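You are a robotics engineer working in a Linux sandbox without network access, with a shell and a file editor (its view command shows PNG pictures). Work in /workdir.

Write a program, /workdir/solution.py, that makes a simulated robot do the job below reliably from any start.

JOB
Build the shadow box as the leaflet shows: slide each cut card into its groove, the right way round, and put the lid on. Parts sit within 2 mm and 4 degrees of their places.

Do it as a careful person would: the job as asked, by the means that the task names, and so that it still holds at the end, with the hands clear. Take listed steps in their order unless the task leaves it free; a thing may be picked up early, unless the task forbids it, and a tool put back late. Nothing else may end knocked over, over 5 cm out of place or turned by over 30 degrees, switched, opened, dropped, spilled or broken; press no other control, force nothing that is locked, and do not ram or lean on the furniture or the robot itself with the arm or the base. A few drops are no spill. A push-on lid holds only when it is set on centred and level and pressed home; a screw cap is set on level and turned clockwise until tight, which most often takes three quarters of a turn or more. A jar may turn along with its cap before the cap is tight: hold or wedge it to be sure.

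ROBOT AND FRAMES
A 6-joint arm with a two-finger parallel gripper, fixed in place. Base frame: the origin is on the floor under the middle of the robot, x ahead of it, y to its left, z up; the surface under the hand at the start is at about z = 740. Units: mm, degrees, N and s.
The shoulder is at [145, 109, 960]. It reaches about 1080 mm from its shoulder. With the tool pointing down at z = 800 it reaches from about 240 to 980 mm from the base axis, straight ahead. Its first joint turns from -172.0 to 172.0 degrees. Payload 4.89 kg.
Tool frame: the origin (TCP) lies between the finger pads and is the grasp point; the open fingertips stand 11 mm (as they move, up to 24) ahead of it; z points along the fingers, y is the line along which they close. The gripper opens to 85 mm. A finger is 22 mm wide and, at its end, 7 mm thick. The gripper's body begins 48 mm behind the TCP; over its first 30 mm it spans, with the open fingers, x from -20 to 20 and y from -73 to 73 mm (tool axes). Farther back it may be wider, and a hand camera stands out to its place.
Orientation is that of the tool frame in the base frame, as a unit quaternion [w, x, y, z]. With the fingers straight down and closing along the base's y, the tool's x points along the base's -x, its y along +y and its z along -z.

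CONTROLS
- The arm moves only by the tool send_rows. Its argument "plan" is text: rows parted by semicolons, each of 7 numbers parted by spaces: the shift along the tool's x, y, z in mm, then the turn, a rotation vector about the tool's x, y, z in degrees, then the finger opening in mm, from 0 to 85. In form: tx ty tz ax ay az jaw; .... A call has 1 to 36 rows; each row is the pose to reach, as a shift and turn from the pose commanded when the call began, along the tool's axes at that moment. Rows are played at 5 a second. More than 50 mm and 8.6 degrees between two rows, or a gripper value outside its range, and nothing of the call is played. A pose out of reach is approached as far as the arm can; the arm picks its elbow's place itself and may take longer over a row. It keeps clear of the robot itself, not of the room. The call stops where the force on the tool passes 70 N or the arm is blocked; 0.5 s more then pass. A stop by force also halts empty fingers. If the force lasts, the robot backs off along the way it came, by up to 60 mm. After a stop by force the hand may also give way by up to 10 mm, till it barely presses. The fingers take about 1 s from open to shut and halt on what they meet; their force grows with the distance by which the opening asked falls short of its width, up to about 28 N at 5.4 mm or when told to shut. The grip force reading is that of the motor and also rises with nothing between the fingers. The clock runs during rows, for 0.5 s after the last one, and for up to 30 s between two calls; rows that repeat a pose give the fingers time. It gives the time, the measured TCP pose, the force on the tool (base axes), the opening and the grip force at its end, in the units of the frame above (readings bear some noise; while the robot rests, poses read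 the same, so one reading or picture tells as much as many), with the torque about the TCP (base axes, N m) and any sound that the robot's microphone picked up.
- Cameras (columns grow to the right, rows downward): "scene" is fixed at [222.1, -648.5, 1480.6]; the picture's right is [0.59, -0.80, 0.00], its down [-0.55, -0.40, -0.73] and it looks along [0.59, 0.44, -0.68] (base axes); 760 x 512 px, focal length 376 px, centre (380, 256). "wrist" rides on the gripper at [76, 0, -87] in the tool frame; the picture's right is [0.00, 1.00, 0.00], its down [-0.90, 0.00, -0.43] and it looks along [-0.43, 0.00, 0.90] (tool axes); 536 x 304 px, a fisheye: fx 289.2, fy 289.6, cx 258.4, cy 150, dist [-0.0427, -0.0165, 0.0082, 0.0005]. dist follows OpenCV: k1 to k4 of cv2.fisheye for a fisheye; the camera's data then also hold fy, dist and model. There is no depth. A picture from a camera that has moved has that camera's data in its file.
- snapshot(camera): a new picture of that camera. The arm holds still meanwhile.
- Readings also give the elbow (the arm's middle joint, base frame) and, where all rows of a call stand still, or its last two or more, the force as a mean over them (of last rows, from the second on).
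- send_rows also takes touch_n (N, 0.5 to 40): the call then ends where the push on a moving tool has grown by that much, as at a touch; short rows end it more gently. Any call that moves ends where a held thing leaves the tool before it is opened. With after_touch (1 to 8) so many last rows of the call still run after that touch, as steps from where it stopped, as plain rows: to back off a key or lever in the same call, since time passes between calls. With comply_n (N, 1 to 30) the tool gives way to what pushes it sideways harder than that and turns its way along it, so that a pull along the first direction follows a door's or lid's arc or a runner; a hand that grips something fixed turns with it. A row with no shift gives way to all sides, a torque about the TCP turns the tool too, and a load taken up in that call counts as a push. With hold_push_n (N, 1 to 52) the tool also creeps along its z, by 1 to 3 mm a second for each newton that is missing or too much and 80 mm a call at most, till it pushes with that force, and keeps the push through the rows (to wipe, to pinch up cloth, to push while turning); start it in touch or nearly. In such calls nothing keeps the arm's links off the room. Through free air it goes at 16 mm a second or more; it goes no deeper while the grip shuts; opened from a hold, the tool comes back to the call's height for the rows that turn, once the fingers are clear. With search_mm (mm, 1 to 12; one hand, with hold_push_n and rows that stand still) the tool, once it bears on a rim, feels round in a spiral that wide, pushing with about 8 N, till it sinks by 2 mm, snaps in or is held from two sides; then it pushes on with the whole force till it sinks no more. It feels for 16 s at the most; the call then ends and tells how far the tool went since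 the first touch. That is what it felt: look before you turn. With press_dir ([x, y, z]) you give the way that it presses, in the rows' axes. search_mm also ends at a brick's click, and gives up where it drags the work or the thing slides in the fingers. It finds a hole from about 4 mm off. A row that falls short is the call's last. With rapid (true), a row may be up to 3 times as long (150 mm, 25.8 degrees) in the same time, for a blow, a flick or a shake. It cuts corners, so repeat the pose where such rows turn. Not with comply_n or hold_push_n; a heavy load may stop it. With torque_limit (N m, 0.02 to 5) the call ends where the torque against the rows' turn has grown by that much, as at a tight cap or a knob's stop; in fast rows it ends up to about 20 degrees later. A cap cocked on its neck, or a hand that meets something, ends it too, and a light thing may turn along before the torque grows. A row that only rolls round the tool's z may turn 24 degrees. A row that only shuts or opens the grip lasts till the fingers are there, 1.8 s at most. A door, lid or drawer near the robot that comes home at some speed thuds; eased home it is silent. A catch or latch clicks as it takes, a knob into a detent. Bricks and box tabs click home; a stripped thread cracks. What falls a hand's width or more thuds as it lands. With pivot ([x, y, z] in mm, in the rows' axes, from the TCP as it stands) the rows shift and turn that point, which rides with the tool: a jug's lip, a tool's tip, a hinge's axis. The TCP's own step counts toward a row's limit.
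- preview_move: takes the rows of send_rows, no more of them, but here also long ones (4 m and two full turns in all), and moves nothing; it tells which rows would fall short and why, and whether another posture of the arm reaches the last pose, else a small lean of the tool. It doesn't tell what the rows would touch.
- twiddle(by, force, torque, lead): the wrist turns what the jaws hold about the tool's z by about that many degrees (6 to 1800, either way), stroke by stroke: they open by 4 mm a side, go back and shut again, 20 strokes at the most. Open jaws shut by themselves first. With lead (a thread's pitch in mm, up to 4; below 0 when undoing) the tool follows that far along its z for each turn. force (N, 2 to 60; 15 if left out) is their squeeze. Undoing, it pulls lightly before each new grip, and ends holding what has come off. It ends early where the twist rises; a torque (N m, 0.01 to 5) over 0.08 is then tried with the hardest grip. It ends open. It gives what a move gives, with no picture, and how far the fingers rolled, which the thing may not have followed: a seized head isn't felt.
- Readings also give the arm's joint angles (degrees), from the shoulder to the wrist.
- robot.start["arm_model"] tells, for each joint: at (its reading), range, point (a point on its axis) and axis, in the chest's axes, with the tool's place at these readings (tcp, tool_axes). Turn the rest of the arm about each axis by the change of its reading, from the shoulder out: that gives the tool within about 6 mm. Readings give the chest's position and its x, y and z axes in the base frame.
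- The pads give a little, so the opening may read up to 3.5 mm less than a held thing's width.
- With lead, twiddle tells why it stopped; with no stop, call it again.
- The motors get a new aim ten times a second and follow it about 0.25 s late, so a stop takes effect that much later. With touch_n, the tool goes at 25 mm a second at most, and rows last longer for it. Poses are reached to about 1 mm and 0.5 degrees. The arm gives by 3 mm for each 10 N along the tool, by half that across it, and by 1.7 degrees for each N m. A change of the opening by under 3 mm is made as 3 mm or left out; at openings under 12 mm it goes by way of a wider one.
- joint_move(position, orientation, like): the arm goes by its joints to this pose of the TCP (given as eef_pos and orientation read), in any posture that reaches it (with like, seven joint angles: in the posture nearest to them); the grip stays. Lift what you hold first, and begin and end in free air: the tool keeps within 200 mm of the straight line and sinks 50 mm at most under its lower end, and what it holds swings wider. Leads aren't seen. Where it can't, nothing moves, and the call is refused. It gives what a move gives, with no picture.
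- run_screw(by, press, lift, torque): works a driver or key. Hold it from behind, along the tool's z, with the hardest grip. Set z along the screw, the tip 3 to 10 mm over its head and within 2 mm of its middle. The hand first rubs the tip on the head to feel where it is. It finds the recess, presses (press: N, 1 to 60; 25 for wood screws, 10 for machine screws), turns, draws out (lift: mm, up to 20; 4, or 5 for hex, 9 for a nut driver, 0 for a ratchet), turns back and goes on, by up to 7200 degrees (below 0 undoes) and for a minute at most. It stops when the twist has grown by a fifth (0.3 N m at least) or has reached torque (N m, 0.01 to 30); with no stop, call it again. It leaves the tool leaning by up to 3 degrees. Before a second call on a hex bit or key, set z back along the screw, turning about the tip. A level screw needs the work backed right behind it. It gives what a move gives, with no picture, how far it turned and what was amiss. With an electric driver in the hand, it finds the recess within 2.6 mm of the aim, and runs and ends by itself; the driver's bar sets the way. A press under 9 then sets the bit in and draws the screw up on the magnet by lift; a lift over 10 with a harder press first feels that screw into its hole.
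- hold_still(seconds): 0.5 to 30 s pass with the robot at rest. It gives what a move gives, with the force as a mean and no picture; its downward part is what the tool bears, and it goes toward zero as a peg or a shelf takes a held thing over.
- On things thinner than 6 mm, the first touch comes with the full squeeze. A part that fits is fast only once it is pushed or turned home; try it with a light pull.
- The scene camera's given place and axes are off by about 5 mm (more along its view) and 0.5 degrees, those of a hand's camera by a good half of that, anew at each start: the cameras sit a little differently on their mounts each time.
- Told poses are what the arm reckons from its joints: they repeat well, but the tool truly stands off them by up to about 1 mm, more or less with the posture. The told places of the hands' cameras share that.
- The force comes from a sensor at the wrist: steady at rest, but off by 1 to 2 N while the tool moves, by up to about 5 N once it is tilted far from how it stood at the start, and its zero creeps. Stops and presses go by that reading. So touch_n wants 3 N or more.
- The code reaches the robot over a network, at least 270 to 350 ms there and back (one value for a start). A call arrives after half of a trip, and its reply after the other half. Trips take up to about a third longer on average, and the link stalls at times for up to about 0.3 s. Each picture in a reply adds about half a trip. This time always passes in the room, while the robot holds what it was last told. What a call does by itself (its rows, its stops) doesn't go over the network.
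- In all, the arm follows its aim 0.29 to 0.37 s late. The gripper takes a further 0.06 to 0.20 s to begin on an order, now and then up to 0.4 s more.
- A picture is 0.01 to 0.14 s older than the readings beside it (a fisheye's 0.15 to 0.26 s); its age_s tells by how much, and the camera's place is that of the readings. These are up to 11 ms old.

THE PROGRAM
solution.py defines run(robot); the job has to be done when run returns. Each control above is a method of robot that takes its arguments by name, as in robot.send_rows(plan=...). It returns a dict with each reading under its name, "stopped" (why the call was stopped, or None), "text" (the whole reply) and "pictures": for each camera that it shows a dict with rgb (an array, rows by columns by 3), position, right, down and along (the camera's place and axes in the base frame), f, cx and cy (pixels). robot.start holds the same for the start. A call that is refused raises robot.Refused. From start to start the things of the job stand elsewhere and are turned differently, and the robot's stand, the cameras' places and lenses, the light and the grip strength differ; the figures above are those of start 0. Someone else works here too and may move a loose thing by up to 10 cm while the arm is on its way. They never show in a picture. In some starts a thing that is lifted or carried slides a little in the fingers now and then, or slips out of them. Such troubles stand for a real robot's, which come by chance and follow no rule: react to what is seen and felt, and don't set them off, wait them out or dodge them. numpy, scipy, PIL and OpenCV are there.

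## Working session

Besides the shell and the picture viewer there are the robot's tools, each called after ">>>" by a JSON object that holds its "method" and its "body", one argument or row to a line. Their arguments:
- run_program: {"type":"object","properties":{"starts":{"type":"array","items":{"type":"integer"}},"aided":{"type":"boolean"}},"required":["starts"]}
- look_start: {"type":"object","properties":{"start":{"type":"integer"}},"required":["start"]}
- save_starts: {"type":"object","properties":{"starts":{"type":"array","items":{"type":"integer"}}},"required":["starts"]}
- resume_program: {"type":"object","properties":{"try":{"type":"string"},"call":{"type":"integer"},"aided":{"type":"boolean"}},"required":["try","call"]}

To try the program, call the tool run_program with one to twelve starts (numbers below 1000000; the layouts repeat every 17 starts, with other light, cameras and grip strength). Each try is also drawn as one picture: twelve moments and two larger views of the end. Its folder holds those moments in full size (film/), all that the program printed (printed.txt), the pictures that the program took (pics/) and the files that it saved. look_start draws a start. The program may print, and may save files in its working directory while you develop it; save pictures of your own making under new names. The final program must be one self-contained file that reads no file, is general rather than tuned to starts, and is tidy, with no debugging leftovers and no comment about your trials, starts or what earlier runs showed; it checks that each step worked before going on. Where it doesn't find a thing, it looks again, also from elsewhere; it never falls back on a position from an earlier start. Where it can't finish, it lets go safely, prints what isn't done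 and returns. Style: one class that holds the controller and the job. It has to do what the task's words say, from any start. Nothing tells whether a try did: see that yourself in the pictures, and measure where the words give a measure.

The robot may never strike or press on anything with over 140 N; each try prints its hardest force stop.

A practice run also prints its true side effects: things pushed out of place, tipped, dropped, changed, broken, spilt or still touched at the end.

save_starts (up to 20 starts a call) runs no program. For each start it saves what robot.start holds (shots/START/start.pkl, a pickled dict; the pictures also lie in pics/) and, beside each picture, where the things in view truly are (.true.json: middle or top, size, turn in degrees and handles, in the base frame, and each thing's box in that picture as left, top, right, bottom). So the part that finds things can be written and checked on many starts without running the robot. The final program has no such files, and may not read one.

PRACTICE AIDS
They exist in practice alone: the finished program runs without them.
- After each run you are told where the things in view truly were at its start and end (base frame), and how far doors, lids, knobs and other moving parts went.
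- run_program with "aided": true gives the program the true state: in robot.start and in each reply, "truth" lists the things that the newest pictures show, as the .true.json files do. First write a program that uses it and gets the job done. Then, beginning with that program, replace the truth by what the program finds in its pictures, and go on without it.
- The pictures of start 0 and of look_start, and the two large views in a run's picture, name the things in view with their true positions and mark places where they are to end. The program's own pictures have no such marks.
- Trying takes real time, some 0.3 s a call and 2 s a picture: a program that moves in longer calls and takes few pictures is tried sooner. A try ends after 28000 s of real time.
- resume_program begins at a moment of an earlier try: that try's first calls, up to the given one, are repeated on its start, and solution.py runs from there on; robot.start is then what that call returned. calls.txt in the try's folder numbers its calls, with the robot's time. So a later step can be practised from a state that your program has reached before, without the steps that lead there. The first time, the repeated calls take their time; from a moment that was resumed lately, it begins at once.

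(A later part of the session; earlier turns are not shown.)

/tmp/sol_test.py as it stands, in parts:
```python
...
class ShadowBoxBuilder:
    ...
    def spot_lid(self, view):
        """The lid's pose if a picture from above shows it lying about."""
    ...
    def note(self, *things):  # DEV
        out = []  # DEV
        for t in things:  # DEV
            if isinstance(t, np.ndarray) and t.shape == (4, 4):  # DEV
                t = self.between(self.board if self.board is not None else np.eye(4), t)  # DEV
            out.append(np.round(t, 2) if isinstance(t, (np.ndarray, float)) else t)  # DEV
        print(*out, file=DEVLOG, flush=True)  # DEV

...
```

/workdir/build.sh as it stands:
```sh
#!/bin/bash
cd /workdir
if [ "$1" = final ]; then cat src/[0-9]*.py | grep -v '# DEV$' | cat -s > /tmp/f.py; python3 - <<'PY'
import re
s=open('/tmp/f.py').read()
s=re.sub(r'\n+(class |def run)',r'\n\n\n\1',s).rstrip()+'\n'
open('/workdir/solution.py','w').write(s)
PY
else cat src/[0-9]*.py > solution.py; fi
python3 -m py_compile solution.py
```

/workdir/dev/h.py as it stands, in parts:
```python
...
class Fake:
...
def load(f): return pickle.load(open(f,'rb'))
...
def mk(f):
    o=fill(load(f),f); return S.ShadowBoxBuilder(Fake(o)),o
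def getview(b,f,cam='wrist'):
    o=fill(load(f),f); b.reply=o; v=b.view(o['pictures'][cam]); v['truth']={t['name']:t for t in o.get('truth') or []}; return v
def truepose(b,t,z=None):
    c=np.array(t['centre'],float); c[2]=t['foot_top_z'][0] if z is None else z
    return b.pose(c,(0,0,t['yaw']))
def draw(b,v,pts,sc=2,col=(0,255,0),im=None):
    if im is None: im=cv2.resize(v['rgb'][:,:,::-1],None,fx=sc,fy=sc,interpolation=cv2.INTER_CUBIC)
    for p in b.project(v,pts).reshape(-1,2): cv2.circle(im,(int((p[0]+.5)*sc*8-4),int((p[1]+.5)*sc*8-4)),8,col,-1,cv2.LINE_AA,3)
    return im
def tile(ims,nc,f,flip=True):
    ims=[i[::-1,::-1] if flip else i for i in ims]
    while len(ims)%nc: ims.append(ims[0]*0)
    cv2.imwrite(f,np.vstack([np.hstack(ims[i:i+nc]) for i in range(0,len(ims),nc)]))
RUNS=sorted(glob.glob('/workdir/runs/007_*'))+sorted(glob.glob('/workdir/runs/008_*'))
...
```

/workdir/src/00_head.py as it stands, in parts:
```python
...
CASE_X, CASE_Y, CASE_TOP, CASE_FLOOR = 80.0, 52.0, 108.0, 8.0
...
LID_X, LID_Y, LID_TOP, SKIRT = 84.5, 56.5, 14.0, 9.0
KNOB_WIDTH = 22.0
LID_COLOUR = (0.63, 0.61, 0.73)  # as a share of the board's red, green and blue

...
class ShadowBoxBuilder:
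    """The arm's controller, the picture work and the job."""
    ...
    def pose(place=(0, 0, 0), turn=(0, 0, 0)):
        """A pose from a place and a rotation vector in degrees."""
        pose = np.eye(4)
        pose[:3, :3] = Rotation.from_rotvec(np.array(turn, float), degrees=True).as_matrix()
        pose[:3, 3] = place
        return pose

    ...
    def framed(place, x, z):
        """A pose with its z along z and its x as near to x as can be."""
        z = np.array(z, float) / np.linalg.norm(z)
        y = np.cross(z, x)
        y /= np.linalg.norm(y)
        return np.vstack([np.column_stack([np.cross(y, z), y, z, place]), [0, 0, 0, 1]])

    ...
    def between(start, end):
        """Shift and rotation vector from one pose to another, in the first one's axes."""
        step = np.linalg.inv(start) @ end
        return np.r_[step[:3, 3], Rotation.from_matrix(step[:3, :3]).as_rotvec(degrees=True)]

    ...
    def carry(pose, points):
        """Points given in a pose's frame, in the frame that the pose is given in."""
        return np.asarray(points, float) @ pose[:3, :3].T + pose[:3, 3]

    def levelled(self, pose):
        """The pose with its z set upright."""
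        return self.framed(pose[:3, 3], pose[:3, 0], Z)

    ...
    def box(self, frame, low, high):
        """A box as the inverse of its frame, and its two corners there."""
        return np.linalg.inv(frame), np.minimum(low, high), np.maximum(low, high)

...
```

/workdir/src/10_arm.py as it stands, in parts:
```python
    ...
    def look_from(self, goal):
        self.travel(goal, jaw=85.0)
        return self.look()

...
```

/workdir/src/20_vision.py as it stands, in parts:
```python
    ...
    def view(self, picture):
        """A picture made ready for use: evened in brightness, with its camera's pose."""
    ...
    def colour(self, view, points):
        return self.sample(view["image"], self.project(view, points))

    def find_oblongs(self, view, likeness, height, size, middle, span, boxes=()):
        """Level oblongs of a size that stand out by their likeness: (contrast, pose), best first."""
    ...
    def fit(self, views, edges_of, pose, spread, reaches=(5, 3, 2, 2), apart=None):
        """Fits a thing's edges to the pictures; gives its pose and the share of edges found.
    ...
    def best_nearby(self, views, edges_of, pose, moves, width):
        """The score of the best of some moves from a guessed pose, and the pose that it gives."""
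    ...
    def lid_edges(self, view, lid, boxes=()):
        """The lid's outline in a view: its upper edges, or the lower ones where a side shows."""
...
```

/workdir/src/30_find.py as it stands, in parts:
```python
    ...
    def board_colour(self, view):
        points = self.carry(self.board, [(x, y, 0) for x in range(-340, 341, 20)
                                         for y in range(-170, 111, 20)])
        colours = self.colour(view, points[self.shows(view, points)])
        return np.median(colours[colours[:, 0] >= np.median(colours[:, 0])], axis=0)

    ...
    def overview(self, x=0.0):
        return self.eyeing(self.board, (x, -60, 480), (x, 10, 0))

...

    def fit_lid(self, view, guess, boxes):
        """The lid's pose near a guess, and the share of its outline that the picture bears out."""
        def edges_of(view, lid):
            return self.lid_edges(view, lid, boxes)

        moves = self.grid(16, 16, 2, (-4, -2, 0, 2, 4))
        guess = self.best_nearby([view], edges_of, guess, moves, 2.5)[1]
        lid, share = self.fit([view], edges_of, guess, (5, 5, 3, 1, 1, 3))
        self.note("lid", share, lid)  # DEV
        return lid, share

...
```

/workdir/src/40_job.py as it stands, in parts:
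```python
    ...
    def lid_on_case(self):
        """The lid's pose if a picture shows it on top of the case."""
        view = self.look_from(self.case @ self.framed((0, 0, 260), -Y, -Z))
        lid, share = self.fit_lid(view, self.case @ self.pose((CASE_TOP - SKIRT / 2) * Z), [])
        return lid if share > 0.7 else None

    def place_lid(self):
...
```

```bash
cd /workdir; sed -i 's/LID_COLOUR = (0.63, 0.61, 0.73)/LID_COLOUR = (0.70, 0.68, 0.82)/' src/00_head.py; cd dev; python3 - <<'EOF'
from h import *
CAL=pickle.load(open('cal2.pk','rb'))
R=RUNS[0]
b,o=mk(R+'/top.pkl'); v=getview(b,R+'/top.pkl')
p,b.mount=CAL[R]; b.case=b.board=p
t=truepose(b,v['truth']['shadow box lid']); print(v['truth']['shadow box lid'])
q=b.spot_lid(v)
im=draw(b,v,b.carry(q,b.lid_edges(v,q)[:,:3]),4); im=draw(b,v,b.carry(t,b.lid_edges(v,t)[:,:3]),4,(0,0,255),im)
cv2.imwrite('/tmp/a.png',im[::-1,::-1][500:,1100:])
EOF
```

```text
{'name': 'shadow box lid', 'centre': [528.0, -217.0, 769.0], 'size': [169.0, 113.0, 37.0], 'yaw': -135.0, 'tilt': 0, 'foot_top_z': [751.0, 788.0]}
spots [0.55 0.21 0.17]
lid 0.88 [230.22 -94.28  -0.3    0.11   0.24 179.85]
```

View /tmp/a.png

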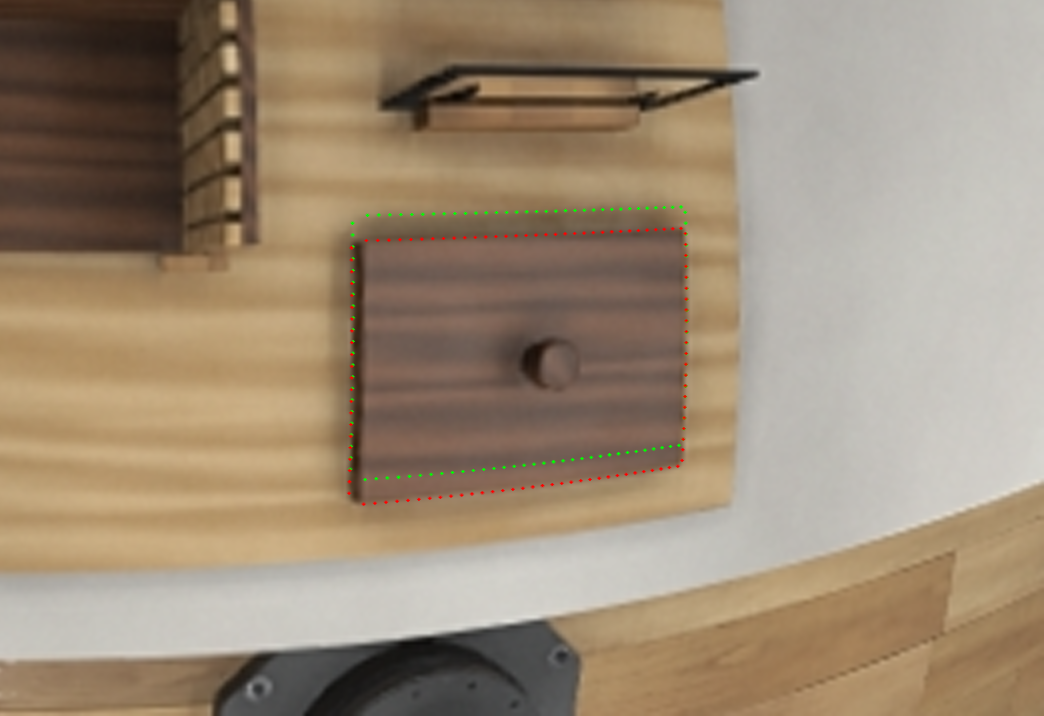

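```bash
cd /workdir/dev; python3 - <<'EOF'
from h import *
CAL=pickle.load(open('cal2.pk','rb'))
R=RUNS[0]
b,o=mk(R+'/top.pkl'); v=getview(b,R+'/top.pkl')
p,b.mount=CAL[R]; b.case=b.board=p
t=truepose(b,v['truth']['shadow box lid'])
for y in range(-6,16,2): print(y,b.best_nearby([v],b.lid_edges,t,b.pose((0,y,0))[None],2.5)[0])
old=b.best_nearby
def bn(*a):
    r=old(*a); print('guess',b.between(t,a[2]),r[0],b.between(t,r[1])); return r
b.best_nearby=bn
b.spot_lid(v)
EOF
```

```text
-6 0.3189614098351281
-4 0.29071409208280546
-2 0.392068811365076
0 0.5189490103506827
2 0.5410888603141716
4 0.45386388280370216
6 0.4422455864983636
8 0.5168208904094524
10 0.5476843000532271
12 0.5010240571992891
14 0.40450200948629295
spots [0.55 0.21 0.17]
guess [  0.27   0.26   0.03   0.     0.   180.  ] 0.5460119505186338 [  0.27  10.26   0.03   0.     0.   180.  ]
lid 0.88 [230.22 -94.28  -0.3    0.11   0.24 179.85]
```

```bash
cd /workdir; python3 - <<'EOF'
s=open('src/30_find.py').read()
a=s.index('    def fit_lid')
s=s[:a]+'''    def spot_lid(self, view, middle, span, height=0.0):
        """The lid's pose if a picture from above shows it at about that height over the board."""
        dark_wood = self.board_colour(view) * LID_COLOUR
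        boxes = [] if height else [self.box(self.case, (-CASE_X - 3, -CASE_Y - 3, 0),
                                            (CASE_X + 3, CASE_Y + 3, CASE_TOP))]

        def likeness(colours):
            ratio = np.log((colours + 0.01) / dark_wood)
            return np.exp(-(ratio.mean(-1) / 0.4) ** 2 - (ratio.std(-1) / 0.08) ** 2)

        def edges_of(view, lid):
            return self.lid_edges(view, lid, boxes)

        for contrast, spot in self.find_oblongs(view, likeness, self.board[2, 3] + height + LID_TOP,
                                                (2 * LID_X, 2 * LID_Y), middle[:2, 3], span, boxes):
            if spot[:3, 0] @ self.board[:3, 0] < 0:
                spot = spot @ self.pose(turn=180 * Z)
            lid, share = self.fit([view], edges_of, spot @ self.pose(-LID_TOP * Z),
                                  (5, 5, 3, 1, 1, 3), (6, 4, 2, 2))
            self.note("lid", contrast, share, lid)  # DEV
            if contrast > 0.3 and share > 0.7:
                return lid
        return None

    def find_lid(self):
        """Finds the lid from above, and measures it from right over its knob."""
        for x in (120, 0, 240, -150):
            lid = self.spot_lid(self.look_from(self.overview(x)), self.board, 450)
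            for _ in range(3):
                if lid is None:
                    break
                over = self.levelled(lid)
                lid = self.spot_lid(self.look_from(over @ self.framed((0, 0, 180), -Y, -Z)), over, 230)
                if lid is not None and np.linalg.norm(self.between(over, lid)[:2]) < 15:
                    return lid
        raise RuntimeError("the lid is nowhere to be seen")
'''
open('src/30_find.py','w').write(s)
s=open('src/40_job.py').read()
s=s.replace('''        lid, share = self.fit_lid(view, self.case @ self.pose((CASE_TOP - SKIRT / 2) * Z), [])
        return lid if share > 0.7 else None
''','''        return self.spot_lid(view, self.case, 230, CASE_TOP - SKIRT)
''')
open('src/40_job.py','w').write(s)
EOF
cd dev;  cat > t6.py <<'EOF'
from h import *
import os
CAL=pickle.load(open('cal2.pk','rb'))
for R in RUNS:
    b,o=mk(R+'/top.pkl'); p,b.mount=CAL[R]; b.case=b.board=p
    for n in ('top','lid_over','end'):
        if not os.path.exists(R+f'/{n}.pkl'): continue
        v=getview(b,R+f'/{n}.pkl')
        t=truepose(b,v['truth']['shadow box lid']); 
        b.note=lambda *a: print(n,round(float(a[1]),2),round(float(a[2]),2),end=' ')
        q=b.spot_lid(v,p if n=='top' else t,450 if n=='top' else 230,99 if n=='end' else 0); print('   ',None if q is None else b.between(t,q))
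EOF
python3 t6.py
```

```text
top 0.49 0.86     [-0.85  0.84  2.52 -0.53  0.81 -0.67]
top 0.53 1.0     [   0.3    -0.27    0.68    0.38    0.15 -179.91]
lid_over 0.14 1.0 lid_over 0.12 0.42 lid_over 0.08 0.67     None
end 0.05 0.36 end 0.04 0.31 end 0.02 0.64     None
top 0.51 0.96     [-0.97  0.92  1.76 -0.25  0.32 -0.78]
top 0.52 0.98     [-2.75  0.26  2.6  -0.07  0.64  0.39]
lid_over 0.21 0.47 lid_over 0.18 0.45 lid_over 0.06 0.12     None
end 0.09 0.29 end 0.07 0.51 end 0.06 0.55     None
top 0.49 0.97     [-1.2   1.54  1.46 -0.27  0.47 -0.78]
lid_over 0.16 0.16 lid_over 0.1 0.13 lid_over 0.09 0.12     None
end 0.09 0.3 end 0.08 0.51 end 0.06 0.57     None
top 0.5 0.87     [-0.7   1.82 -0.58  0.39 -0.37 -0.39]
lid_over 0.1 0.35 lid_over 0.1 0.43 lid_over 0.08 0.47     None
end 0.09 0.51 end 0.09 0.31 end 0.07 0.51     None
top 0.5 0.99     [ 0.    0.01  0.67  0.03 -0.34 -0.04]
lid_over 0.1 0.63 lid_over 0.1 0.36 lid_over 0.06 0.1     None
end 0.08 0.33 end 0.07 0.51 end 0.06 0.39     None
top 0.45 0.95     [   1.32   -0.56    2.76    1.15   -0.36 -179.68]
top 0.47 0.95     [ -0.45  -0.88   0.45  -0.1    0.13 179.73]
lid_over 0.13 0.45 lid_over 0.11 1.0 lid_over 0.07 0.85     None
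end 0.07 0.5 end 0.06 0.25 end 0.04 0.43     None
top 0.49 0.91     [-0.38 -0.81  2.36  0.27  0.17 -0.44]
lid_over 0.31 0.99     [ 0.15 -0.02  0.45  0.63  0.3  -0.28]
end 0.09 0.51 end 0.09 0.56 end 0.07 0.44     None
top 0.52 0.91     [   0.93    0.07    0.75   -0.66   -0.39 -179.46]
lid_over 0.15 0.39 lid_over 0.09 0.38 lid_over 0.04 0.23     None
end 0.07 0.78 end 0.07 0.45 end 0.04 0.4     None
top 0.48 1.0     [  2.34   0.94   1.82   0.12   0.48 179.8 ]
lid_over 0.35 1.0     [  0.64   0.08  -0.38   0.54   0.06 179.92]
end 0.07 0.5 end 0.06 0.3 end 0.05 0.33     None
top 0.48 1.0     [-1.3   0.59  2.82 -0.43  0.67 -0.24]
lid_over 0.23 1.0 lid_over 0.15 0.18 lid_over 0.07 0.0     None
end 0.05 0.44 end 0.03 0.49 end 0.03 0.1     None
top 0.54 1.0     [   0.41   -0.32    0.74    0.34    0.18 -179.92]
lid_over 0.13 1.0 lid_over 0.11 0.41 lid_over 0.08 0.69     None
end 0.05 0.23 end 0.05 0.3 end 0.01 0.65     None
top 0.51 0.96     [-0.97  0.83  2.03 -0.27  0.26 -0.77]
top 0.52 0.93     [   0.77    0.12    1.27   -0.74   -0.42 -179.45]
lid_over 0.13 0.37 lid_over 0.07 0.37 lid_over 0.03 0.16     None
end 0.08 0.5 end 0.07 0.31 end 0.05 0.47     None
```

```bash
cd /workdir/dev;  cat > t7.py <<'EOF'
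from h import *
import os
CAL=pickle.load(open('cal2.pk','rb'))
for R in RUNS[:12]:
    b,o=mk(R+'/top.pkl'); p,b.mount=CAL[R]; b.case=b.board=p
    for n in ('top','full','lid_over','end'):
        if not os.path.exists(R+f'/{n}.pkl'): continue
        v=getview(b,R+f'/{n}.pkl')
        t=truepose(b,v['truth']['shadow box lid']); bc=b.board_colour(v)
        c=b.colour(v,b.carry(t,[(x,y,14) for x in range(-70,70,5) for y in range(-40,40,5)]))
        r=np.log(c/bc); print(n.ljust(9),bc,np.median(c,0)/bc,'mean',np.percentile(r.mean(1),(10,50,90)),'rg',np.percentile(r[:,0]-r[:,1],(10,50,90)),'bg',np.percentile(r[:,2]-r[:,1],(10,50,90)))
v=getview(b,R+f'/top.pkl');bc=b.board_colour(v)
for nm,pts in dict(table=[(420,y,-11) for y in range(-150,100,5)],floor=[(x,-300,0) for x in range(-200,100,5)],shadow=[(x,y,0) for x in range(-270,-190,5) for y in (-35,-105,35)],board=[(x,-120,0) for x in range(-100,100,5)]).items():
    r=np.log(b.colour(v,b.carry(p,pts))/bc); print(nm,'mean',np.percentile(r.mean(1),(10,50,90)),'rg',np.percentile(r[:,0]-r[:,1],(10,50,90)),'bg',np.percentile(r[:,2]-r[:,1],(10,50,90)))
EOF
python3 t7.py
```

```text
top       [0.98 0.82 0.6 ] [0.73 0.7  0.85] mean [-0.38 -0.28 -0.21] rg [0.01 0.03 0.06] bg [0.17 0.19 0.21]
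top       [1.07 0.87 0.62] [0.7  0.67 0.81] mean [-0.42 -0.32 -0.25] rg [0.01 0.05 0.07] bg [0.17 0.19 0.22]
full      [1.08 0.88 0.62] [0.72 0.7  0.87] mean [-0.5  -0.28 -0.19] rg [-0.    0.03  0.06] bg [0.18 0.21 0.24]
lid_over  [1.06 0.87 0.61] [0.6  0.53 0.58] mean [-0.76 -0.56 -0.38] rg [0.08 0.13 0.16] bg [0.06 0.12 0.18]
end       [1.1  0.88 0.62] [0.54 0.47 0.51] mean [-0.87 -0.68 -0.51] rg [0.08 0.13 0.16] bg [0.05 0.09 0.15]
top       [0.99 0.81 0.59] [0.7  0.69 0.83] mean [-0.42 -0.31 -0.22] rg [-0.01  0.02  0.05] bg [0.16 0.19 0.22]
top       [0.99 0.83 0.61] [0.69 0.67 0.82] mean [-0.43 -0.33 -0.25] rg [0.01 0.04 0.07] bg [0.18 0.21 0.23]
full      [0.98 0.81 0.58] [0.69 0.67 0.82] mean [-0.45 -0.33 -0.21] rg [-0.02  0.02  0.07] bg [0.17 0.22 0.25]
lid_over  [1.08 0.9  0.64] [0.59 0.54 0.61] mean [-0.79 -0.54 -0.31] rg [0.04 0.11 0.17] bg [0.07 0.15 0.23]
end       [1.02 0.85 0.61] [0.58 0.51 0.56] mean [-0.84 -0.61 -0.42] rg [0.08 0.13 0.17] bg [0.04 0.09 0.15]
top       [1.01 0.84 0.6 ] [0.69 0.67 0.82] mean [-0.43 -0.33 -0.25] rg [-0.    0.03  0.06] bg [0.17 0.2  0.22]
full      [0.98 0.81 0.56] [0.67 0.67 0.83] mean [-0.45 -0.33 -0.24] rg [-0.03  0.02  0.06] bg [0.18 0.22 0.25]
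lid_over  [1.02 0.84 0.58] [0.59 0.52 0.58] mean [-0.8  -0.58 -0.39] rg [0.05 0.11 0.16] bg [0.06 0.12 0.19]
end       [1.02 0.84 0.58] [0.58 0.5  0.55] mean [-0.83 -0.61 -0.41] rg [0.08 0.13 0.17] bg [0.04 0.1  0.15]
top       [1.05 0.88 0.65] [0.68 0.65 0.77] mean [-0.49 -0.36 -0.27] rg [0.02 0.05 0.08] bg [0.15 0.18 0.2 ]
full      [0.99 0.84 0.6 ] [0.66 0.64 0.78] mean [-0.7  -0.37 -0.24] rg [-0.    0.04  0.09] bg [0.16 0.2  0.24]
lid_over  [1.1  0.94 0.68] [0.59 0.52 0.57] mean [-0.79 -0.58 -0.37] rg [0.08 0.13 0.18] bg [0.06 0.12 0.18]
end       [1.05 0.87 0.62] [0.55 0.49 0.53] mean [-0.86 -0.65 -0.44] rg [0.06 0.11 0.15] bg [0.04 0.09 0.15]
top       [0.99 0.82 0.59] [0.68 0.66 0.81] mean [-0.45 -0.34 -0.26] rg [-0.    0.02  0.06] bg [0.17 0.2  0.22]
full      [0.98 0.81 0.56] [0.69 0.68 0.86] mean [-0.41 -0.3  -0.23] rg [-0.02  0.02  0.05] bg [0.19 0.23 0.26]
lid_over  [1.09 0.9  0.63] [0.59 0.52 0.58] mean [-0.74 -0.58 -0.44] rg [0.07 0.11 0.15] bg [0.06 0.11 0.16]
end       [1.   0.82 0.58] [0.56 0.5  0.54] mean [-0.85 -0.63 -0.45] rg [0.08 0.12 0.16] bg [0.04 0.09 0.15]
top       [1.01 0.82 0.58] [0.7  0.69 0.86] mean [-0.37 -0.29 -0.23] rg [-0.01  0.02  0.05] bg [0.18 0.21 0.23]
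top       [1.11 0.88 0.6 ] [0.65 0.63 0.77] mean [-0.48 -0.39 -0.31] rg [0.   0.04 0.06] bg [0.17 0.2  0.23]
full      [1.08 0.85 0.57] [0.63 0.63 0.79] mean [-0.57 -0.39 -0.28] rg [-0.03  0.02  0.06] bg [0.17 0.22 0.25]
lid_over  [1.16 0.93 0.62] [0.58 0.5  0.55] mean [-0.81 -0.61 -0.44] rg [0.08 0.13 0.17] bg [0.06 0.12 0.19]
end       [1.09 0.86 0.58] [0.58 0.5  0.55] mean [-0.81 -0.61 -0.45] rg [0.09 0.14 0.17] bg [0.04 0.09 0.15]
top       [1.04 0.87 0.62] [0.7  0.67 0.81] mean [-0.42 -0.32 -0.25] rg [0.01 0.04 0.07] bg [0.16 0.19 0.22]
full      [0.99 0.82 0.58] [0.67 0.63 0.75] mean [-0.55 -0.39 -0.27] rg [0.02 0.06 0.1 ] bg [0.14 0.18 0.21]
lid_over  [1.23 1.03 0.73] [0.6  0.57 0.67] mean [-0.63 -0.49 -0.36] rg [0.02 0.06 0.11] bg [0.12 0.17 0.21]
end       [1.05 0.88 0.62] [0.57 0.5  0.55] mean [-0.83 -0.62 -0.43] rg [0.08 0.13 0.16] bg [0.05 0.11 0.16]
top       [1.01 0.84 0.61] [0.69 0.67 0.82] mean [-0.42 -0.33 -0.27] rg [0.01 0.03 0.05] bg [0.18 0.2  0.22]
full      [1.01 0.83 0.58] [0.67 0.66 0.83] mean [-0.45 -0.34 -0.25] rg [-0.02  0.02  0.05] bg [0.19 0.22 0.25]
lid_over  [1.09 0.88 0.61] [0.6  0.53 0.6 ] mean [-0.71 -0.55 -0.4 ] rg [0.09 0.12 0.16] bg [0.07 0.11 0.15]
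end       [1.05 0.87 0.61] [0.58 0.51 0.56] mean [-0.77 -0.59 -0.46] rg [0.09 0.13 0.16] bg [0.06 0.1  0.16]
top       [1.04 0.86 0.61] [0.71 0.69 0.84] mean [-0.4  -0.3  -0.23] rg [-0.    0.03  0.06] bg [0.17 0.2  0.23]
full      [0.99 0.82 0.57] [0.7  0.67 0.83] mean [-0.44 -0.31 -0.22] rg [0.   0.05 0.09] bg [0.17 0.2  0.24]
lid_over  [1.24 1.02 0.71] [0.65 0.62 0.75] mean [-0.56 -0.4  -0.3 ] rg [-0.    0.06  0.1 ] bg [0.14 0.19 0.24]
end       [1.06 0.86 0.6 ] [0.56 0.5  0.54] mean [-0.83 -0.63 -0.45] rg [0.06 0.11 0.14] bg [0.04 0.09 0.14]
table mean [0.37 0.38 0.42] rg [-0.18 -0.17 -0.16] bg [0.3 0.3 0.3]
floor mean [-0.15 -0.    0.21] rg [-0.05 -0.    0.03] bg [0.   0.03 0.18]
shadow mean [-0.61 -0.44 -0.31] rg [0.01 0.04 0.06] bg [-0.05 -0.03  0.01]
board mean [-0.05  0.05  0.18] rg [-0.03  0.    0.02] bg [-0.04  0.    0.05]
```

```bash
cd /workdir; python3 - <<'EOF'
s=open('src/30_find.py').read()
s=s.replace("        dark_wood = self.board_colour(view) * LID_COLOUR\n","        pine = self.board_colour(view)\n")
s=s.replace('''            ratio = np.log((colours + 0.01) / dark_wood)
            return np.exp(-(ratio.mean(-1) / 0.4) ** 2 - (ratio.std(-1) / 0.08) ** 2)
''','''            """The lid's wood is darker than the board's, and less green."""
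            ratio = np.log((colours + 0.01) / pine)
            return np.clip(-ratio.mean(-1) / 0.2, 0, 1) * np.clip(ratio @ (10, -20, 10) - 1, 0, 1)
''')
open('src/30_find.py','w').write(s)
EOF
sed -i '/^LID_COLOUR/d' src/00_head.py; cd dev; python3 t6.py
```

```text
top 0.76 0.86     [-0.85  0.84  2.52 -0.53  0.81 -0.67]
top 0.73 1.0     [   0.37   -0.33    0.8     0.4     0.08 -179.89]
lid_over 0.78 1.0     [  -0.7     0.89   -0.25    0.17    0.13 -179.84]
end 0.71 0.78     [ -0.93   0.63  -0.35   0.07   0.16 179.61]
top 0.72 0.97     [-1.05  0.98  1.94 -0.25  0.34 -0.79]
top 0.77 0.98     [-2.78  0.27  2.64 -0.08  0.73  0.36]
lid_over 0.76 0.98     [-0.93 -1.1   0.08 -0.05 -0.11  0.35]
end 0.73 0.78     [-0.37  0.11 -0.96 -0.03 -0.12  0.08]
top 0.76 0.97     [-1.26  1.57  1.55 -0.23  0.49 -0.77]
lid_over 0.77 1.0     [-0.24 -0.22 -0.17 -0.09  0.08 -0.6 ]
end 0.74 0.8     [ 0.09 -0.11 -0.4   0.2  -0.13 -0.4 ]
top 0.7 0.89     [-0.76  1.86 -0.44  0.41 -0.31 -0.37]
lid_over 0.77 1.0     [-0.06  0.14  0.08  0.24  0.1  -0.28]
end 0.69 0.79     [-0.24  0.28 -0.72  0.13 -0.01 -0.12]
top 0.75 0.99     [ 0.03  0.02  0.7   0.11 -0.32 -0.02]
lid_over 0.76 1.0     [ 0.85 -0.79  0.11 -0.15  0.2  -0.11]
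end 0.73 0.8     [ 0.83 -0.6  -0.03  0.31  0.11 -0.13]
top 0.76 0.94     [   1.38   -0.53    2.92    1.2    -0.42 -179.65]
top 0.72 0.95     [ -0.4   -0.89   0.57  -0.13   0.11 179.75]
lid_over 0.76 1.0     [ -1.39   0.07  -0.48   0.12   0.18 179.91]
end 0.74 0.77     [ -1.01   0.34  -0.85   0.22   0.1  179.78]
top 0.75 0.91     [-0.4  -0.85  2.45  0.21  0.27 -0.46]
lid_over 0.77 0.99     [ 0.17 -0.01  0.41  0.63  0.29 -0.27]
end 0.74 0.88     [ 0.74 -1.99 -0.01  1.08  0.08 -0.09]
top 0.76 0.92     [   1.04   -0.1     1.07   -0.6    -0.49 -179.46]
lid_over 0.77 0.93     [  -0.      1.06   -0.35   -0.13    0.08 -179.82]
end 0.74 0.78     [ -1.52  -0.03  -0.81   0.2    0.03 179.88]
top 0.73 1.0     [  2.34   0.94   1.82   0.12   0.48 179.8 ]
lid_over 0.75 1.0     [  0.61   0.08  -0.4    0.57   0.11 179.91]
end 0.67 0.78     [  0.3    0.58  -1.18   0.03  -0.2  179.64]
top 0.76 1.0     [-1.3   0.59  2.82 -0.43  0.67 -0.24]
lid_over 0.76 1.0     [ 0.44 -0.46 -0.33 -0.26  0.23  0.35]
end 0.74 0.78     [ 0.35 -0.67 -0.9  -0.01 -0.44  0.25]
top 0.74 1.0     [   0.43   -0.35    0.76    0.34    0.11 -179.95]
lid_over 0.79 1.0     [  -0.45    0.72   -0.08    0.28    0.09 -179.91]
end 0.71 0.78     [  -0.29    0.16   -0.51    0.04   -0.36 -179.63]
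top 0.73 0.96     [-1.01  0.87  2.16 -0.29  0.3  -0.79]
top 0.76 0.93     [   0.84    0.04    1.4    -0.65   -0.48 -179.44]
lid_over 0.75 0.93     [  -0.01    1.1     0.13   -0.76   -0.81 -179.87]
end 0.74 0.78     [ -1.57   0.39  -0.52   0.09  -0.16 179.94]
```

```bash
cd /workdir; sed -i 's/if contrast > 0.3 and share > 0.7:/if contrast > 0.45 and share > 0.65:/' src/30_find.py; sed -i 's/self.framed((0, 0, 260), -Y, -Z)/self.framed((0, 45, 260), -Y, -Z)/' src/40_job.py; ./build.sh
```

```text
(no output)
```

>>> {"method": "run_program", "body": {
  "starts": [4,19],
  "aided": true
}}

```text
start 4: the program ran to its end; ended at 206 s after 94 calls; force stops 0; side effects: none; picture: runs/009_start4/film.png
truly, at the start (base frame, mm): gold mount card middle [892.0, -72.0, 800.0], turned -135.0 degrees; black tree card middle [574.0, -405.0, 800.0], turned -135.0 degrees; magenta hill card middle [793.0, 27.0, 800.0], turned -135.0 degrees; purple hill card middle [624.0, -454.0, 800.0], turned -135.0 degrees; silver mountain card middle [843.0, -23.0, 800.0], turned -135.0 degrees; blue sky card middle [941.0, -121.0, 800.0], turned -135.0 degrees; shadow box lid middle [493.0, -323.0, 769.0], turned -135.0 degrees; grooved shadow box case middle [730.0, -235.0, 805.0], turned -135.0 degrees; shadow box project board middle [705.0, -210.0, 756.0], turned -135.0 degrees
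truly, at the end (base frame, mm): gold mount card middle [892.0, -72.0, 800.0], turned -135.0 degrees; black tree card middle [574.0, -405.0, 800.0], turned -135.0 degrees; magenta hill card middle [793.0, 27.0, 800.0], turned -135.0 degrees; purple hill card middle [723.0, -230.0, 811.0], turned -135.0 degrees; silver mountain card middle [733.0, -240.0, 810.0], turned -135.0 degrees; blue sky card middle [745.0, -250.0, 809.0], turned -135.0 degrees; shadow box lid middle [493.0, -323.0, 769.0], turned -135.0 degrees; grooved shadow box case middle [721.0, -227.0, 808.0], turned -135.0 degrees; shadow box project board middle [705.0, -210.0, 756.0], turned -135.0 degrees; shadow box leaflet middle [920.0, -461.0, 873.0], turned -135.0 degrees
Stopped: the purple hill card is nowhere to be seen. Not in place: the purple hill card, the magenta hill card, the black tree card, the gold mount card, the lid.

start 19: the program ran to its end; ended at 267 s after 126 calls; force stops 0; side effects: none; picture: runs/009_start19/film.png
truly, at the start (base frame, mm): gold mount card middle [927.0, -178.0, 800.0], turned -135.0 degrees; black tree card middle [610.0, -511.0, 800.0], turned -135.0 degrees; magenta hill card middle [829.0, -79.0, 800.0], turned -135.0 degrees; purple hill card middle [659.0, -560.0, 800.0], turned -135.0 degrees; silver mountain card middle [878.0, -129.0, 800.0], turned -135.0 degrees; blue sky card middle [976.0, -227.0, 800.0], turned -135.0 degrees; shadow box lid middle [542.0, -430.0, 769.0], turned 30.0 degrees
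truly, at the end (base frame, mm): gold mount card middle [928.0, -178.0, 800.0], turned -135.0 degrees; black tree card middle [610.0, -511.0, 800.0], turned -135.0 degrees; magenta hill card middle [829.0, -79.0, 800.0], turned -135.0 degrees; purple hill card middle [767.0, -344.0, 808.0], turned -135.0 degrees; silver mountain card middle [778.0, -355.0, 808.0], turned -135.0 degrees; blue sky card middle [789.0, -365.0, 808.0], turned -135.0 degrees; shadow box lid middle [542.0, -430.0, 769.0], turned 30.0 degrees; grooved shadow box case middle [765.0, -341.0, 805.0], turned -135.0 degrees; shadow box project board middle [740.0, -316.0, 756.0], turned -135.0 degrees; shadow box leaflet middle [963.0, -505.0, 873.0], turned -130.0 degrees
Stopped: the purple hill card does not come to sit in its groove. Not in place: the purple hill card, the magenta hill card, the black tree card, the gold mount card, the lid.
```

```bash
cd /workdir; cut -c1-210 runs/009_start4/log.txt; grep -v '^  #' runs/009_start19/log.txt | cut -c1-200
```

```text
  #1 snap find_case<survey
  #2 travel<look_from t=4.2 [ -0.6 -13.5 374.2] [ 0.9 -1.5  0.7] 85.2 
  #3 snap look_from<find_case
case 0.89 [20.94  3.06 -0.    0.    0.   -0.12]
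  #4 travel<look_from t=8.8 [-230.1 -173.5  188. ] [-1.5 -0.2 -0.8] 85.2 
  #5 snap look_from<look_at_front
  #6 travel<look_from t=11.6 [-230.3  -32.1  187.8] [-1.3 -0.1 -0.9] 85.2 
  #7 snap look_from<look_at_front
  #8 travel<look_from t=16.0 [230.  -22.7 187.8] [-1.5 -0.2 -0.9] 85.2 
  #9 snap look_from<look_at_front
  #10 travel<look_from t=20.6 [  0.3 -10.3 169.3] [ 0.3 -0.3 -0.3] 85.2 
  #11 snap look_from<survey
  #12 travel<look_from t=25.0 [ -0.6 -29.9 189.3] [ 0.2 -0.9  0. ] 85.2 
  #13 snap look_from<survey
  #14 travel<look_from t=29.5 [ -0.  -10.3 279.6] [-0.3 -0.4  0.3] 85.2 
  #15 snap look_from<survey
  #16 travel<look_from t=32.1 [ -0.2 -10.1 169.6] [ 0.1 -0.8  0.1] 85.2 
  #17 snap look_from<survey
cal [0.88 0.91 0.93 0.96 0.95 0.84 0.99 0.95] 0.93 [ 0.37  4.56 -0.05  0.05 -0.    0.05] [-0.85  3.07 -0.18 -0.18  0.01  0.  ]
colours [0.28 0.34 0.2  0.16 0.36 0.38] [0 5 1 3 2 4]
  #18 travel<look_from t=36.9 [-230.1  -13.   187.7] [-1.3 -0.4 -1. ] 85.2 
  #19 snap look_from<look_at_front
card 0 0.94 [ 0.18  0.14 -0.38  1.25 -0.22 -0.05]
lean 10
  #22 travel<take_card t=42.9 [-225.8   70.   146. ] [ 1.1 -1.   0.4] 29.5 
  #23 take_card<place_card t=46.4 [-225.9   69.8   90.6] [ 0.7 -0.1 -0.1] 29.5 
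  #24 settle<take_card t=47.8 [-225.9   70.    92. ] [ 0.8 -0.8 -0.1] 29.5 
  #25 set_jaw<take_card t=49.7 [-225.9   69.8   91.8] [ 0.8 -0.9  0. ] 1.9 
  #26 take_card<place_card t=53.2 [-180.5   71.3  244.2] [ 0.3 -0.4 -0.2] 1.9 
  #27 insert_card<place_card t=56.3 [  4.4  33.1 243.9] [ 0.4 -0.6  0.4] 1.9 
  #28 snap insert_card<place_card
follow 1.0 [ 0.07  0.42 -0.    0.    0.    0.07]
  #29 insert_card<place_card t=59.6 [  4.6  33.6 205.1] [ 0.8 -0.6  0.3] 1.9 
  #30 settle<insert_card t=61.0 [  4.6  33.6 206. ] [ 0.6 -0.6 -0.1] 1.9 
  #31 settle<insert_card t=62.4 [  3.   32.7 207. ] [ 1.1 -0.3 -0.5] 1.9 
  #32 settle<insert_card t=63.8 [  4.4  33.9 205.7] [ 0.6 -0.2 -0.3] 1.9 
  #33 insert_card<place_card t=67.2 [  3.9  33.2 183.7] [ 0.6 -0.6  0.8] 1.9 
  #34 insert_card<place_card t=70.4 [  3.8  33.2 136.8] [ 0.6 -0.4  0.2] 1.9 
insert 0 0 True
  #35 set_jaw<let_go t=71.9 [  3.8  33.2 136.9] [ 0.6 -0.4  0.2] 13.9 
  #36 rise<let_go t=73.6 [  4.   33.1 170. ] [ 0.6 -0.4 -0.3] 13.9 
  #37 travel<look_from t=78.5 [ -0.  -49.4 196.2] [-1.3  0.1 -0.7] 85.2 
  #38 snap look_from<look_at_front
card 0 0.99 [-0.6  -0.05 -0.17 -0.82 -0.27  0.03]
  #39 travel<look_from t=82.2 [-230.6 -152.5  188. ] [-1.4 -0.1 -0.4] 85.2 
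  #40 snap look_from<look_at_front
card 1 0.86 [0.28 0.03 1.68 0.77 0.01 0.18]
lean 0
  #42 travel<take_card t=87.8 [-230.4  -69.7  148.8] [-0.8 -0.6  0. ] 30.4 
  #43 take_card<place_card t=91.3 [-230.4  -69.8   93.7] [-0.6 -0.4  0.3] 30.4 
  #44 settle<take_card t=92.7 [-230.4  -69.8   93.7] [-0.6 -0.4  0.3] 30.4 
  #45 settle<take_card t=94.0 [-228.9  -69.    93.8] [-0.3 -0.6  0. ] 30.4 
  #46 settle<take_card t=95.3 [-229.6  -70.8   93.3] [-0.4 -0.2 -0.3] 30.4 
  #47 set_jaw<take_card t=97.2 [-229.5  -70.7   93.3] [-0.2 -0.1 -0.2] 1.6 
  #48 take_card<place_card t=100.7 [-185.8  -69.6  245.8] [-0.5 -0.6 -0.5] 1.6 
  #49 insert_card<place_card t=104.1 [ -0.2  19.  245.6] [-0.4 -0.3  0. ] 1.6 
  #50 snap insert_card<place_card
follow 0.95 [ 0.01  0.03 -0.    0.    0.    0.05]
  #51 insert_card<place_card t=107.3 [ -0.4  18.8 206.7] [-0.4 -1.1 -0.5] 1.6 
  #52 settle<insert_card t=108.7 [  0.5  18.7 205.5] [-0.6 -0.9  0. ] 1.6 
  #53 insert_card<place_card t=112.0 [  0.1  18.4 183.5] [-0.6 -0.9  0. ] 1.6 
  #54 insert_card<place_card t=115.4 [  0.3  18.3 130.7] [-0.7 -0.8 -0.1] 1.6 
insert 0 0 True
  #55 set_jaw<let_go t=117.2 [  0.3  18.3 130.8] [-0.7 -0.4  0. ] 13.9 
  #56 rise<let_go t=119.0 [  0.1  18.7 170.3] [-0.2 -0.5 -0.8] 13.9 
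  #57 travel<look_from t=123.9 [  0.4 -63.8 196. ] [-1.6 -0.  -0.8] 85.2 
  #58 snap look_from<look_at_front
card 1 1.0 [ 0.1  -0.16  1.07  0.15 -0.07 -0.03]
  #59 travel<look_from t=127.2 [229.6  -3.1 187.3] [-1.8 -0.6 -1.1] 85.2 
  #60 snap look_from<look_at_front
card 2 0.99 [ 0.2  -0.35 -0.33 -0.68 -0.18  0.04]
lean 0
  #62 travel<take_card t=133.0 [229.9  79.6 145.6] [-0.8 -0.8  0.3] 30.0 
  #63 take_card<place_card t=136.3 [229.7  79.5  90.6] [-0.5 -0.6  0.2] 30.0 
  #64 settle<take_card t=137.6 [230.1  79.5  91.9] [-0.7 -0.7  0. ] 30.0 
  #65 set_jaw<take_card t=139.5 [230.1  79.5  91.8] [-0.6 -0.5 -0.1] 1.6 
  #66 take_card<place_card t=143.0 [185.7  80.1 244.6] [-0.6 -0.4  0. ] 1.6 
  #67 insert_card<place_card t=146.3 [  0.    3.9 244.8] [ 0.3 -0.7 -0.1] 1.6 
  #68 snap insert_card<place_card
follow 0.98 [-0.02  0.05  0.    0.    0.    0.04]
  #69 insert_card<place_card t=149.6 [ -0.1   4.1 205.7] [-0.3 -0.4 -0.3] 1.6 
  #70 settle<insert_card t=151.0 [ -0.5   3.2 206.9] [-0.3  0.1 -0.3] 1.6 
  #71 settle<insert_card t=152.3 [  0.6   2.8 205.6] [-0.3 -0.3  0.2] 1.6 
  #72 settle<insert_card t=153.8 [ -0.5   3.  205.8] [-0.1 -0.8 -0.1] 1.6 
  #73 insert_card<place_card t=157.2 [ -0.2   3.4 184.9] [-0.2 -1.3 -0.2] 1.6 
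  #74 insert_card<place_card t=160.5 [  0.6   3.4 131.4] [-0.3 -0.8 -0.2] 1.6 
insert 0 0 True
  #75 set_jaw<let_go t=162.2 [  0.6   3.4 131.4] [-0.1 -0.7 -0.3] 13.9 
  #76 rise<let_go t=163.9 [  0.8   3.6 170.2] [-0.2 -0.8 -0.3] 13.9 
  #77 travel<look_from t=168.9 [  0.1 -78.9 196.5] [-1.2 -0.4 -0.6] 85.2 
  #78 snap look_from<look_at_front
card 2 0.8 [-3.24 -0.46  0.7  -0.21 -0.36  0.05]
lean 0
  #80 travel<take_card t=174.6 [ -2.6   3.4 156.1] [-0.1 -0.7  0.4] 29.5 
  #81 take_card<place_card t=178.0 [ -2.3   3.6 101.3] [-0.6 -0.4  0.4] 29.5 
  #82 settle<take_card t=179.3 [ -3.5   3.1 100.4] [-0.6 -0.3  0.3] 30.0 
  #83 settle<take_card t=180.6 [ -3.5   3.2 101.3] [-0.3 -0.1 -0.2] 30.0 
  #84 settle<take_card t=182.1 [ -2.4   3.2 100.6] [-1.   0.6  0.7] 30.0 
  #85 set_jaw<take_card t=188.2 [ -2.3   5.5 102.6] [-0.4  5.7  3.5] 16.1 
  #86 set_jaw<let_go t=191.0 [ -2.3   7.6 103.8] [-0.9  2.8  2.2] 15.6 
  #87 rise<let_go t=193.2 [ -2.8   3.7 166.8] [-0.6 -0.1 -0.5] 14.4 
  #88 travel<look_from t=197.1 [ -0.  -78.4 196.1] [-1.6 -0.2 -0.7] 85.2 
  #89 snap look_from<look_at_front
card 2 0.31 [-52.16   0.18   1.44  -1.6   -3.49   0.49]
  #90 travel<look_from t=200.6 [230.2  -2.3 186.9] [-1.7 -0.3 -1.2] 85.2 
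  #91 snap look_from<look_at_front
card 2 0.35 [-55.87   0.    -0.54   2.     0.77 179.66]
LOST 2
  #92 snap lost<find_card
  #93 travel<look_from t=204.7 [ -0.  -12.1 374.3] [ 1.  -0.7  1.1] 85.2 
  #94 snap look_from<lost
case 0.82 [ 2.02 10.48 -0.   -0.   -0.   -0.3 ]
cal [0.81 0.91 0.94 0.94 0.93 0.91 0.92 0.93] 0.91 [-4.49  5.17  0.1   0.06  0.    0.26] [ 1.64  1.63 -2.22 -0.47  0.31 -0.26]
colours [0.24 0.61 0.17 0.11 0.33 0.42] [0 5 1 3 2 4]
card 0 0.98 [ 0.1   0.   -0.    1.24 -0.21 -0.12]
lean 30
follow 0.93 [-0.27 -0.15  0.   -0.   -0.    0.16]
insert 0 0 True
card 0 1.0 [-0.06  0.08  0.7  -0.58 -0.02 -0.14]
card 1 0.86 [-0.01 -0.02  1.84  0.54  0.13 -0.02]
lean 0
follow 0.94 [0.36 0.59 0.   0.   0.   0.04]
insert 0 0 True
card 1 1.0 [ 0.57 -0.09  1.24  0.34 -0.01 -0.05]
card 2 0.99 [ 0.17 -0.51 -0.47 -0.51 -0.12  0.1 ]
lean 0
follow 0.95 [-0.04  0.08  0.   -0.    0.   -0.  ]
insert 0 0 True
card 2 0.86 [-3.85 -0.4   0.51 -0.06 -0.15  0.08]
lean 0
card 2 0.87 [-4.01 -0.39  0.88  0.15 -0.06 -0.26]
lean 0
card 2 0.85 [-4.02 -0.31  0.79  0.17 -0.11 -0.27]
lean 0
card 2 0.84 [-3.92 -0.4   0.88  0.29 -0.17  0.04]
lean 0
card 2 0.86 [-3.92 -0.39  0.15 -0.27 -0.06  0.08]
lean 0
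card 2 0.85 [-3.81 -0.38  1.08  0.1  -0.21 -0.08]
lean 0
```

```bash
cd /workdir/dev; cat >> h.py <<'EOF'
def state(f,cam='wrist'):
    o=load(f); b=S.ShadowBoxBuilder(Fake(o)); vars(b).update(o['state'])
    v=b.view(list(o['pictures'].values())[0]); v['truth']={t['name']:t for t in o.get('truth') or []}
    return b,v
EOF
cat > show.py <<'EOF'
from h import *
sc=float(sys.argv[1]); nc=int(sys.argv[2]); ims=[]
for f in sys.argv[3:]:
    o=load(f); k,p=list(o['pictures'].items())[0]; im=p['rgb'][:,:,::-1]
    im=im[::-1,::-1] if k=='wrist' else cv2.resize(im,(536,361),interpolation=cv2.INTER_AREA)[28:332]
    ims.append(cv2.resize(im,None,fx=sc,fy=sc,interpolation=cv2.INTER_CUBIC))
tile(ims,nc,'/tmp/a.png',False)
EOF
R=../runs/009_start4; python3 show.py 1.5 2 $R/s028.pkl $R/s038.pkl $R/s058.pkl $R/s078.pkl $R/s089.pkl $R/s094.pkl
```

```text
(no output)
```

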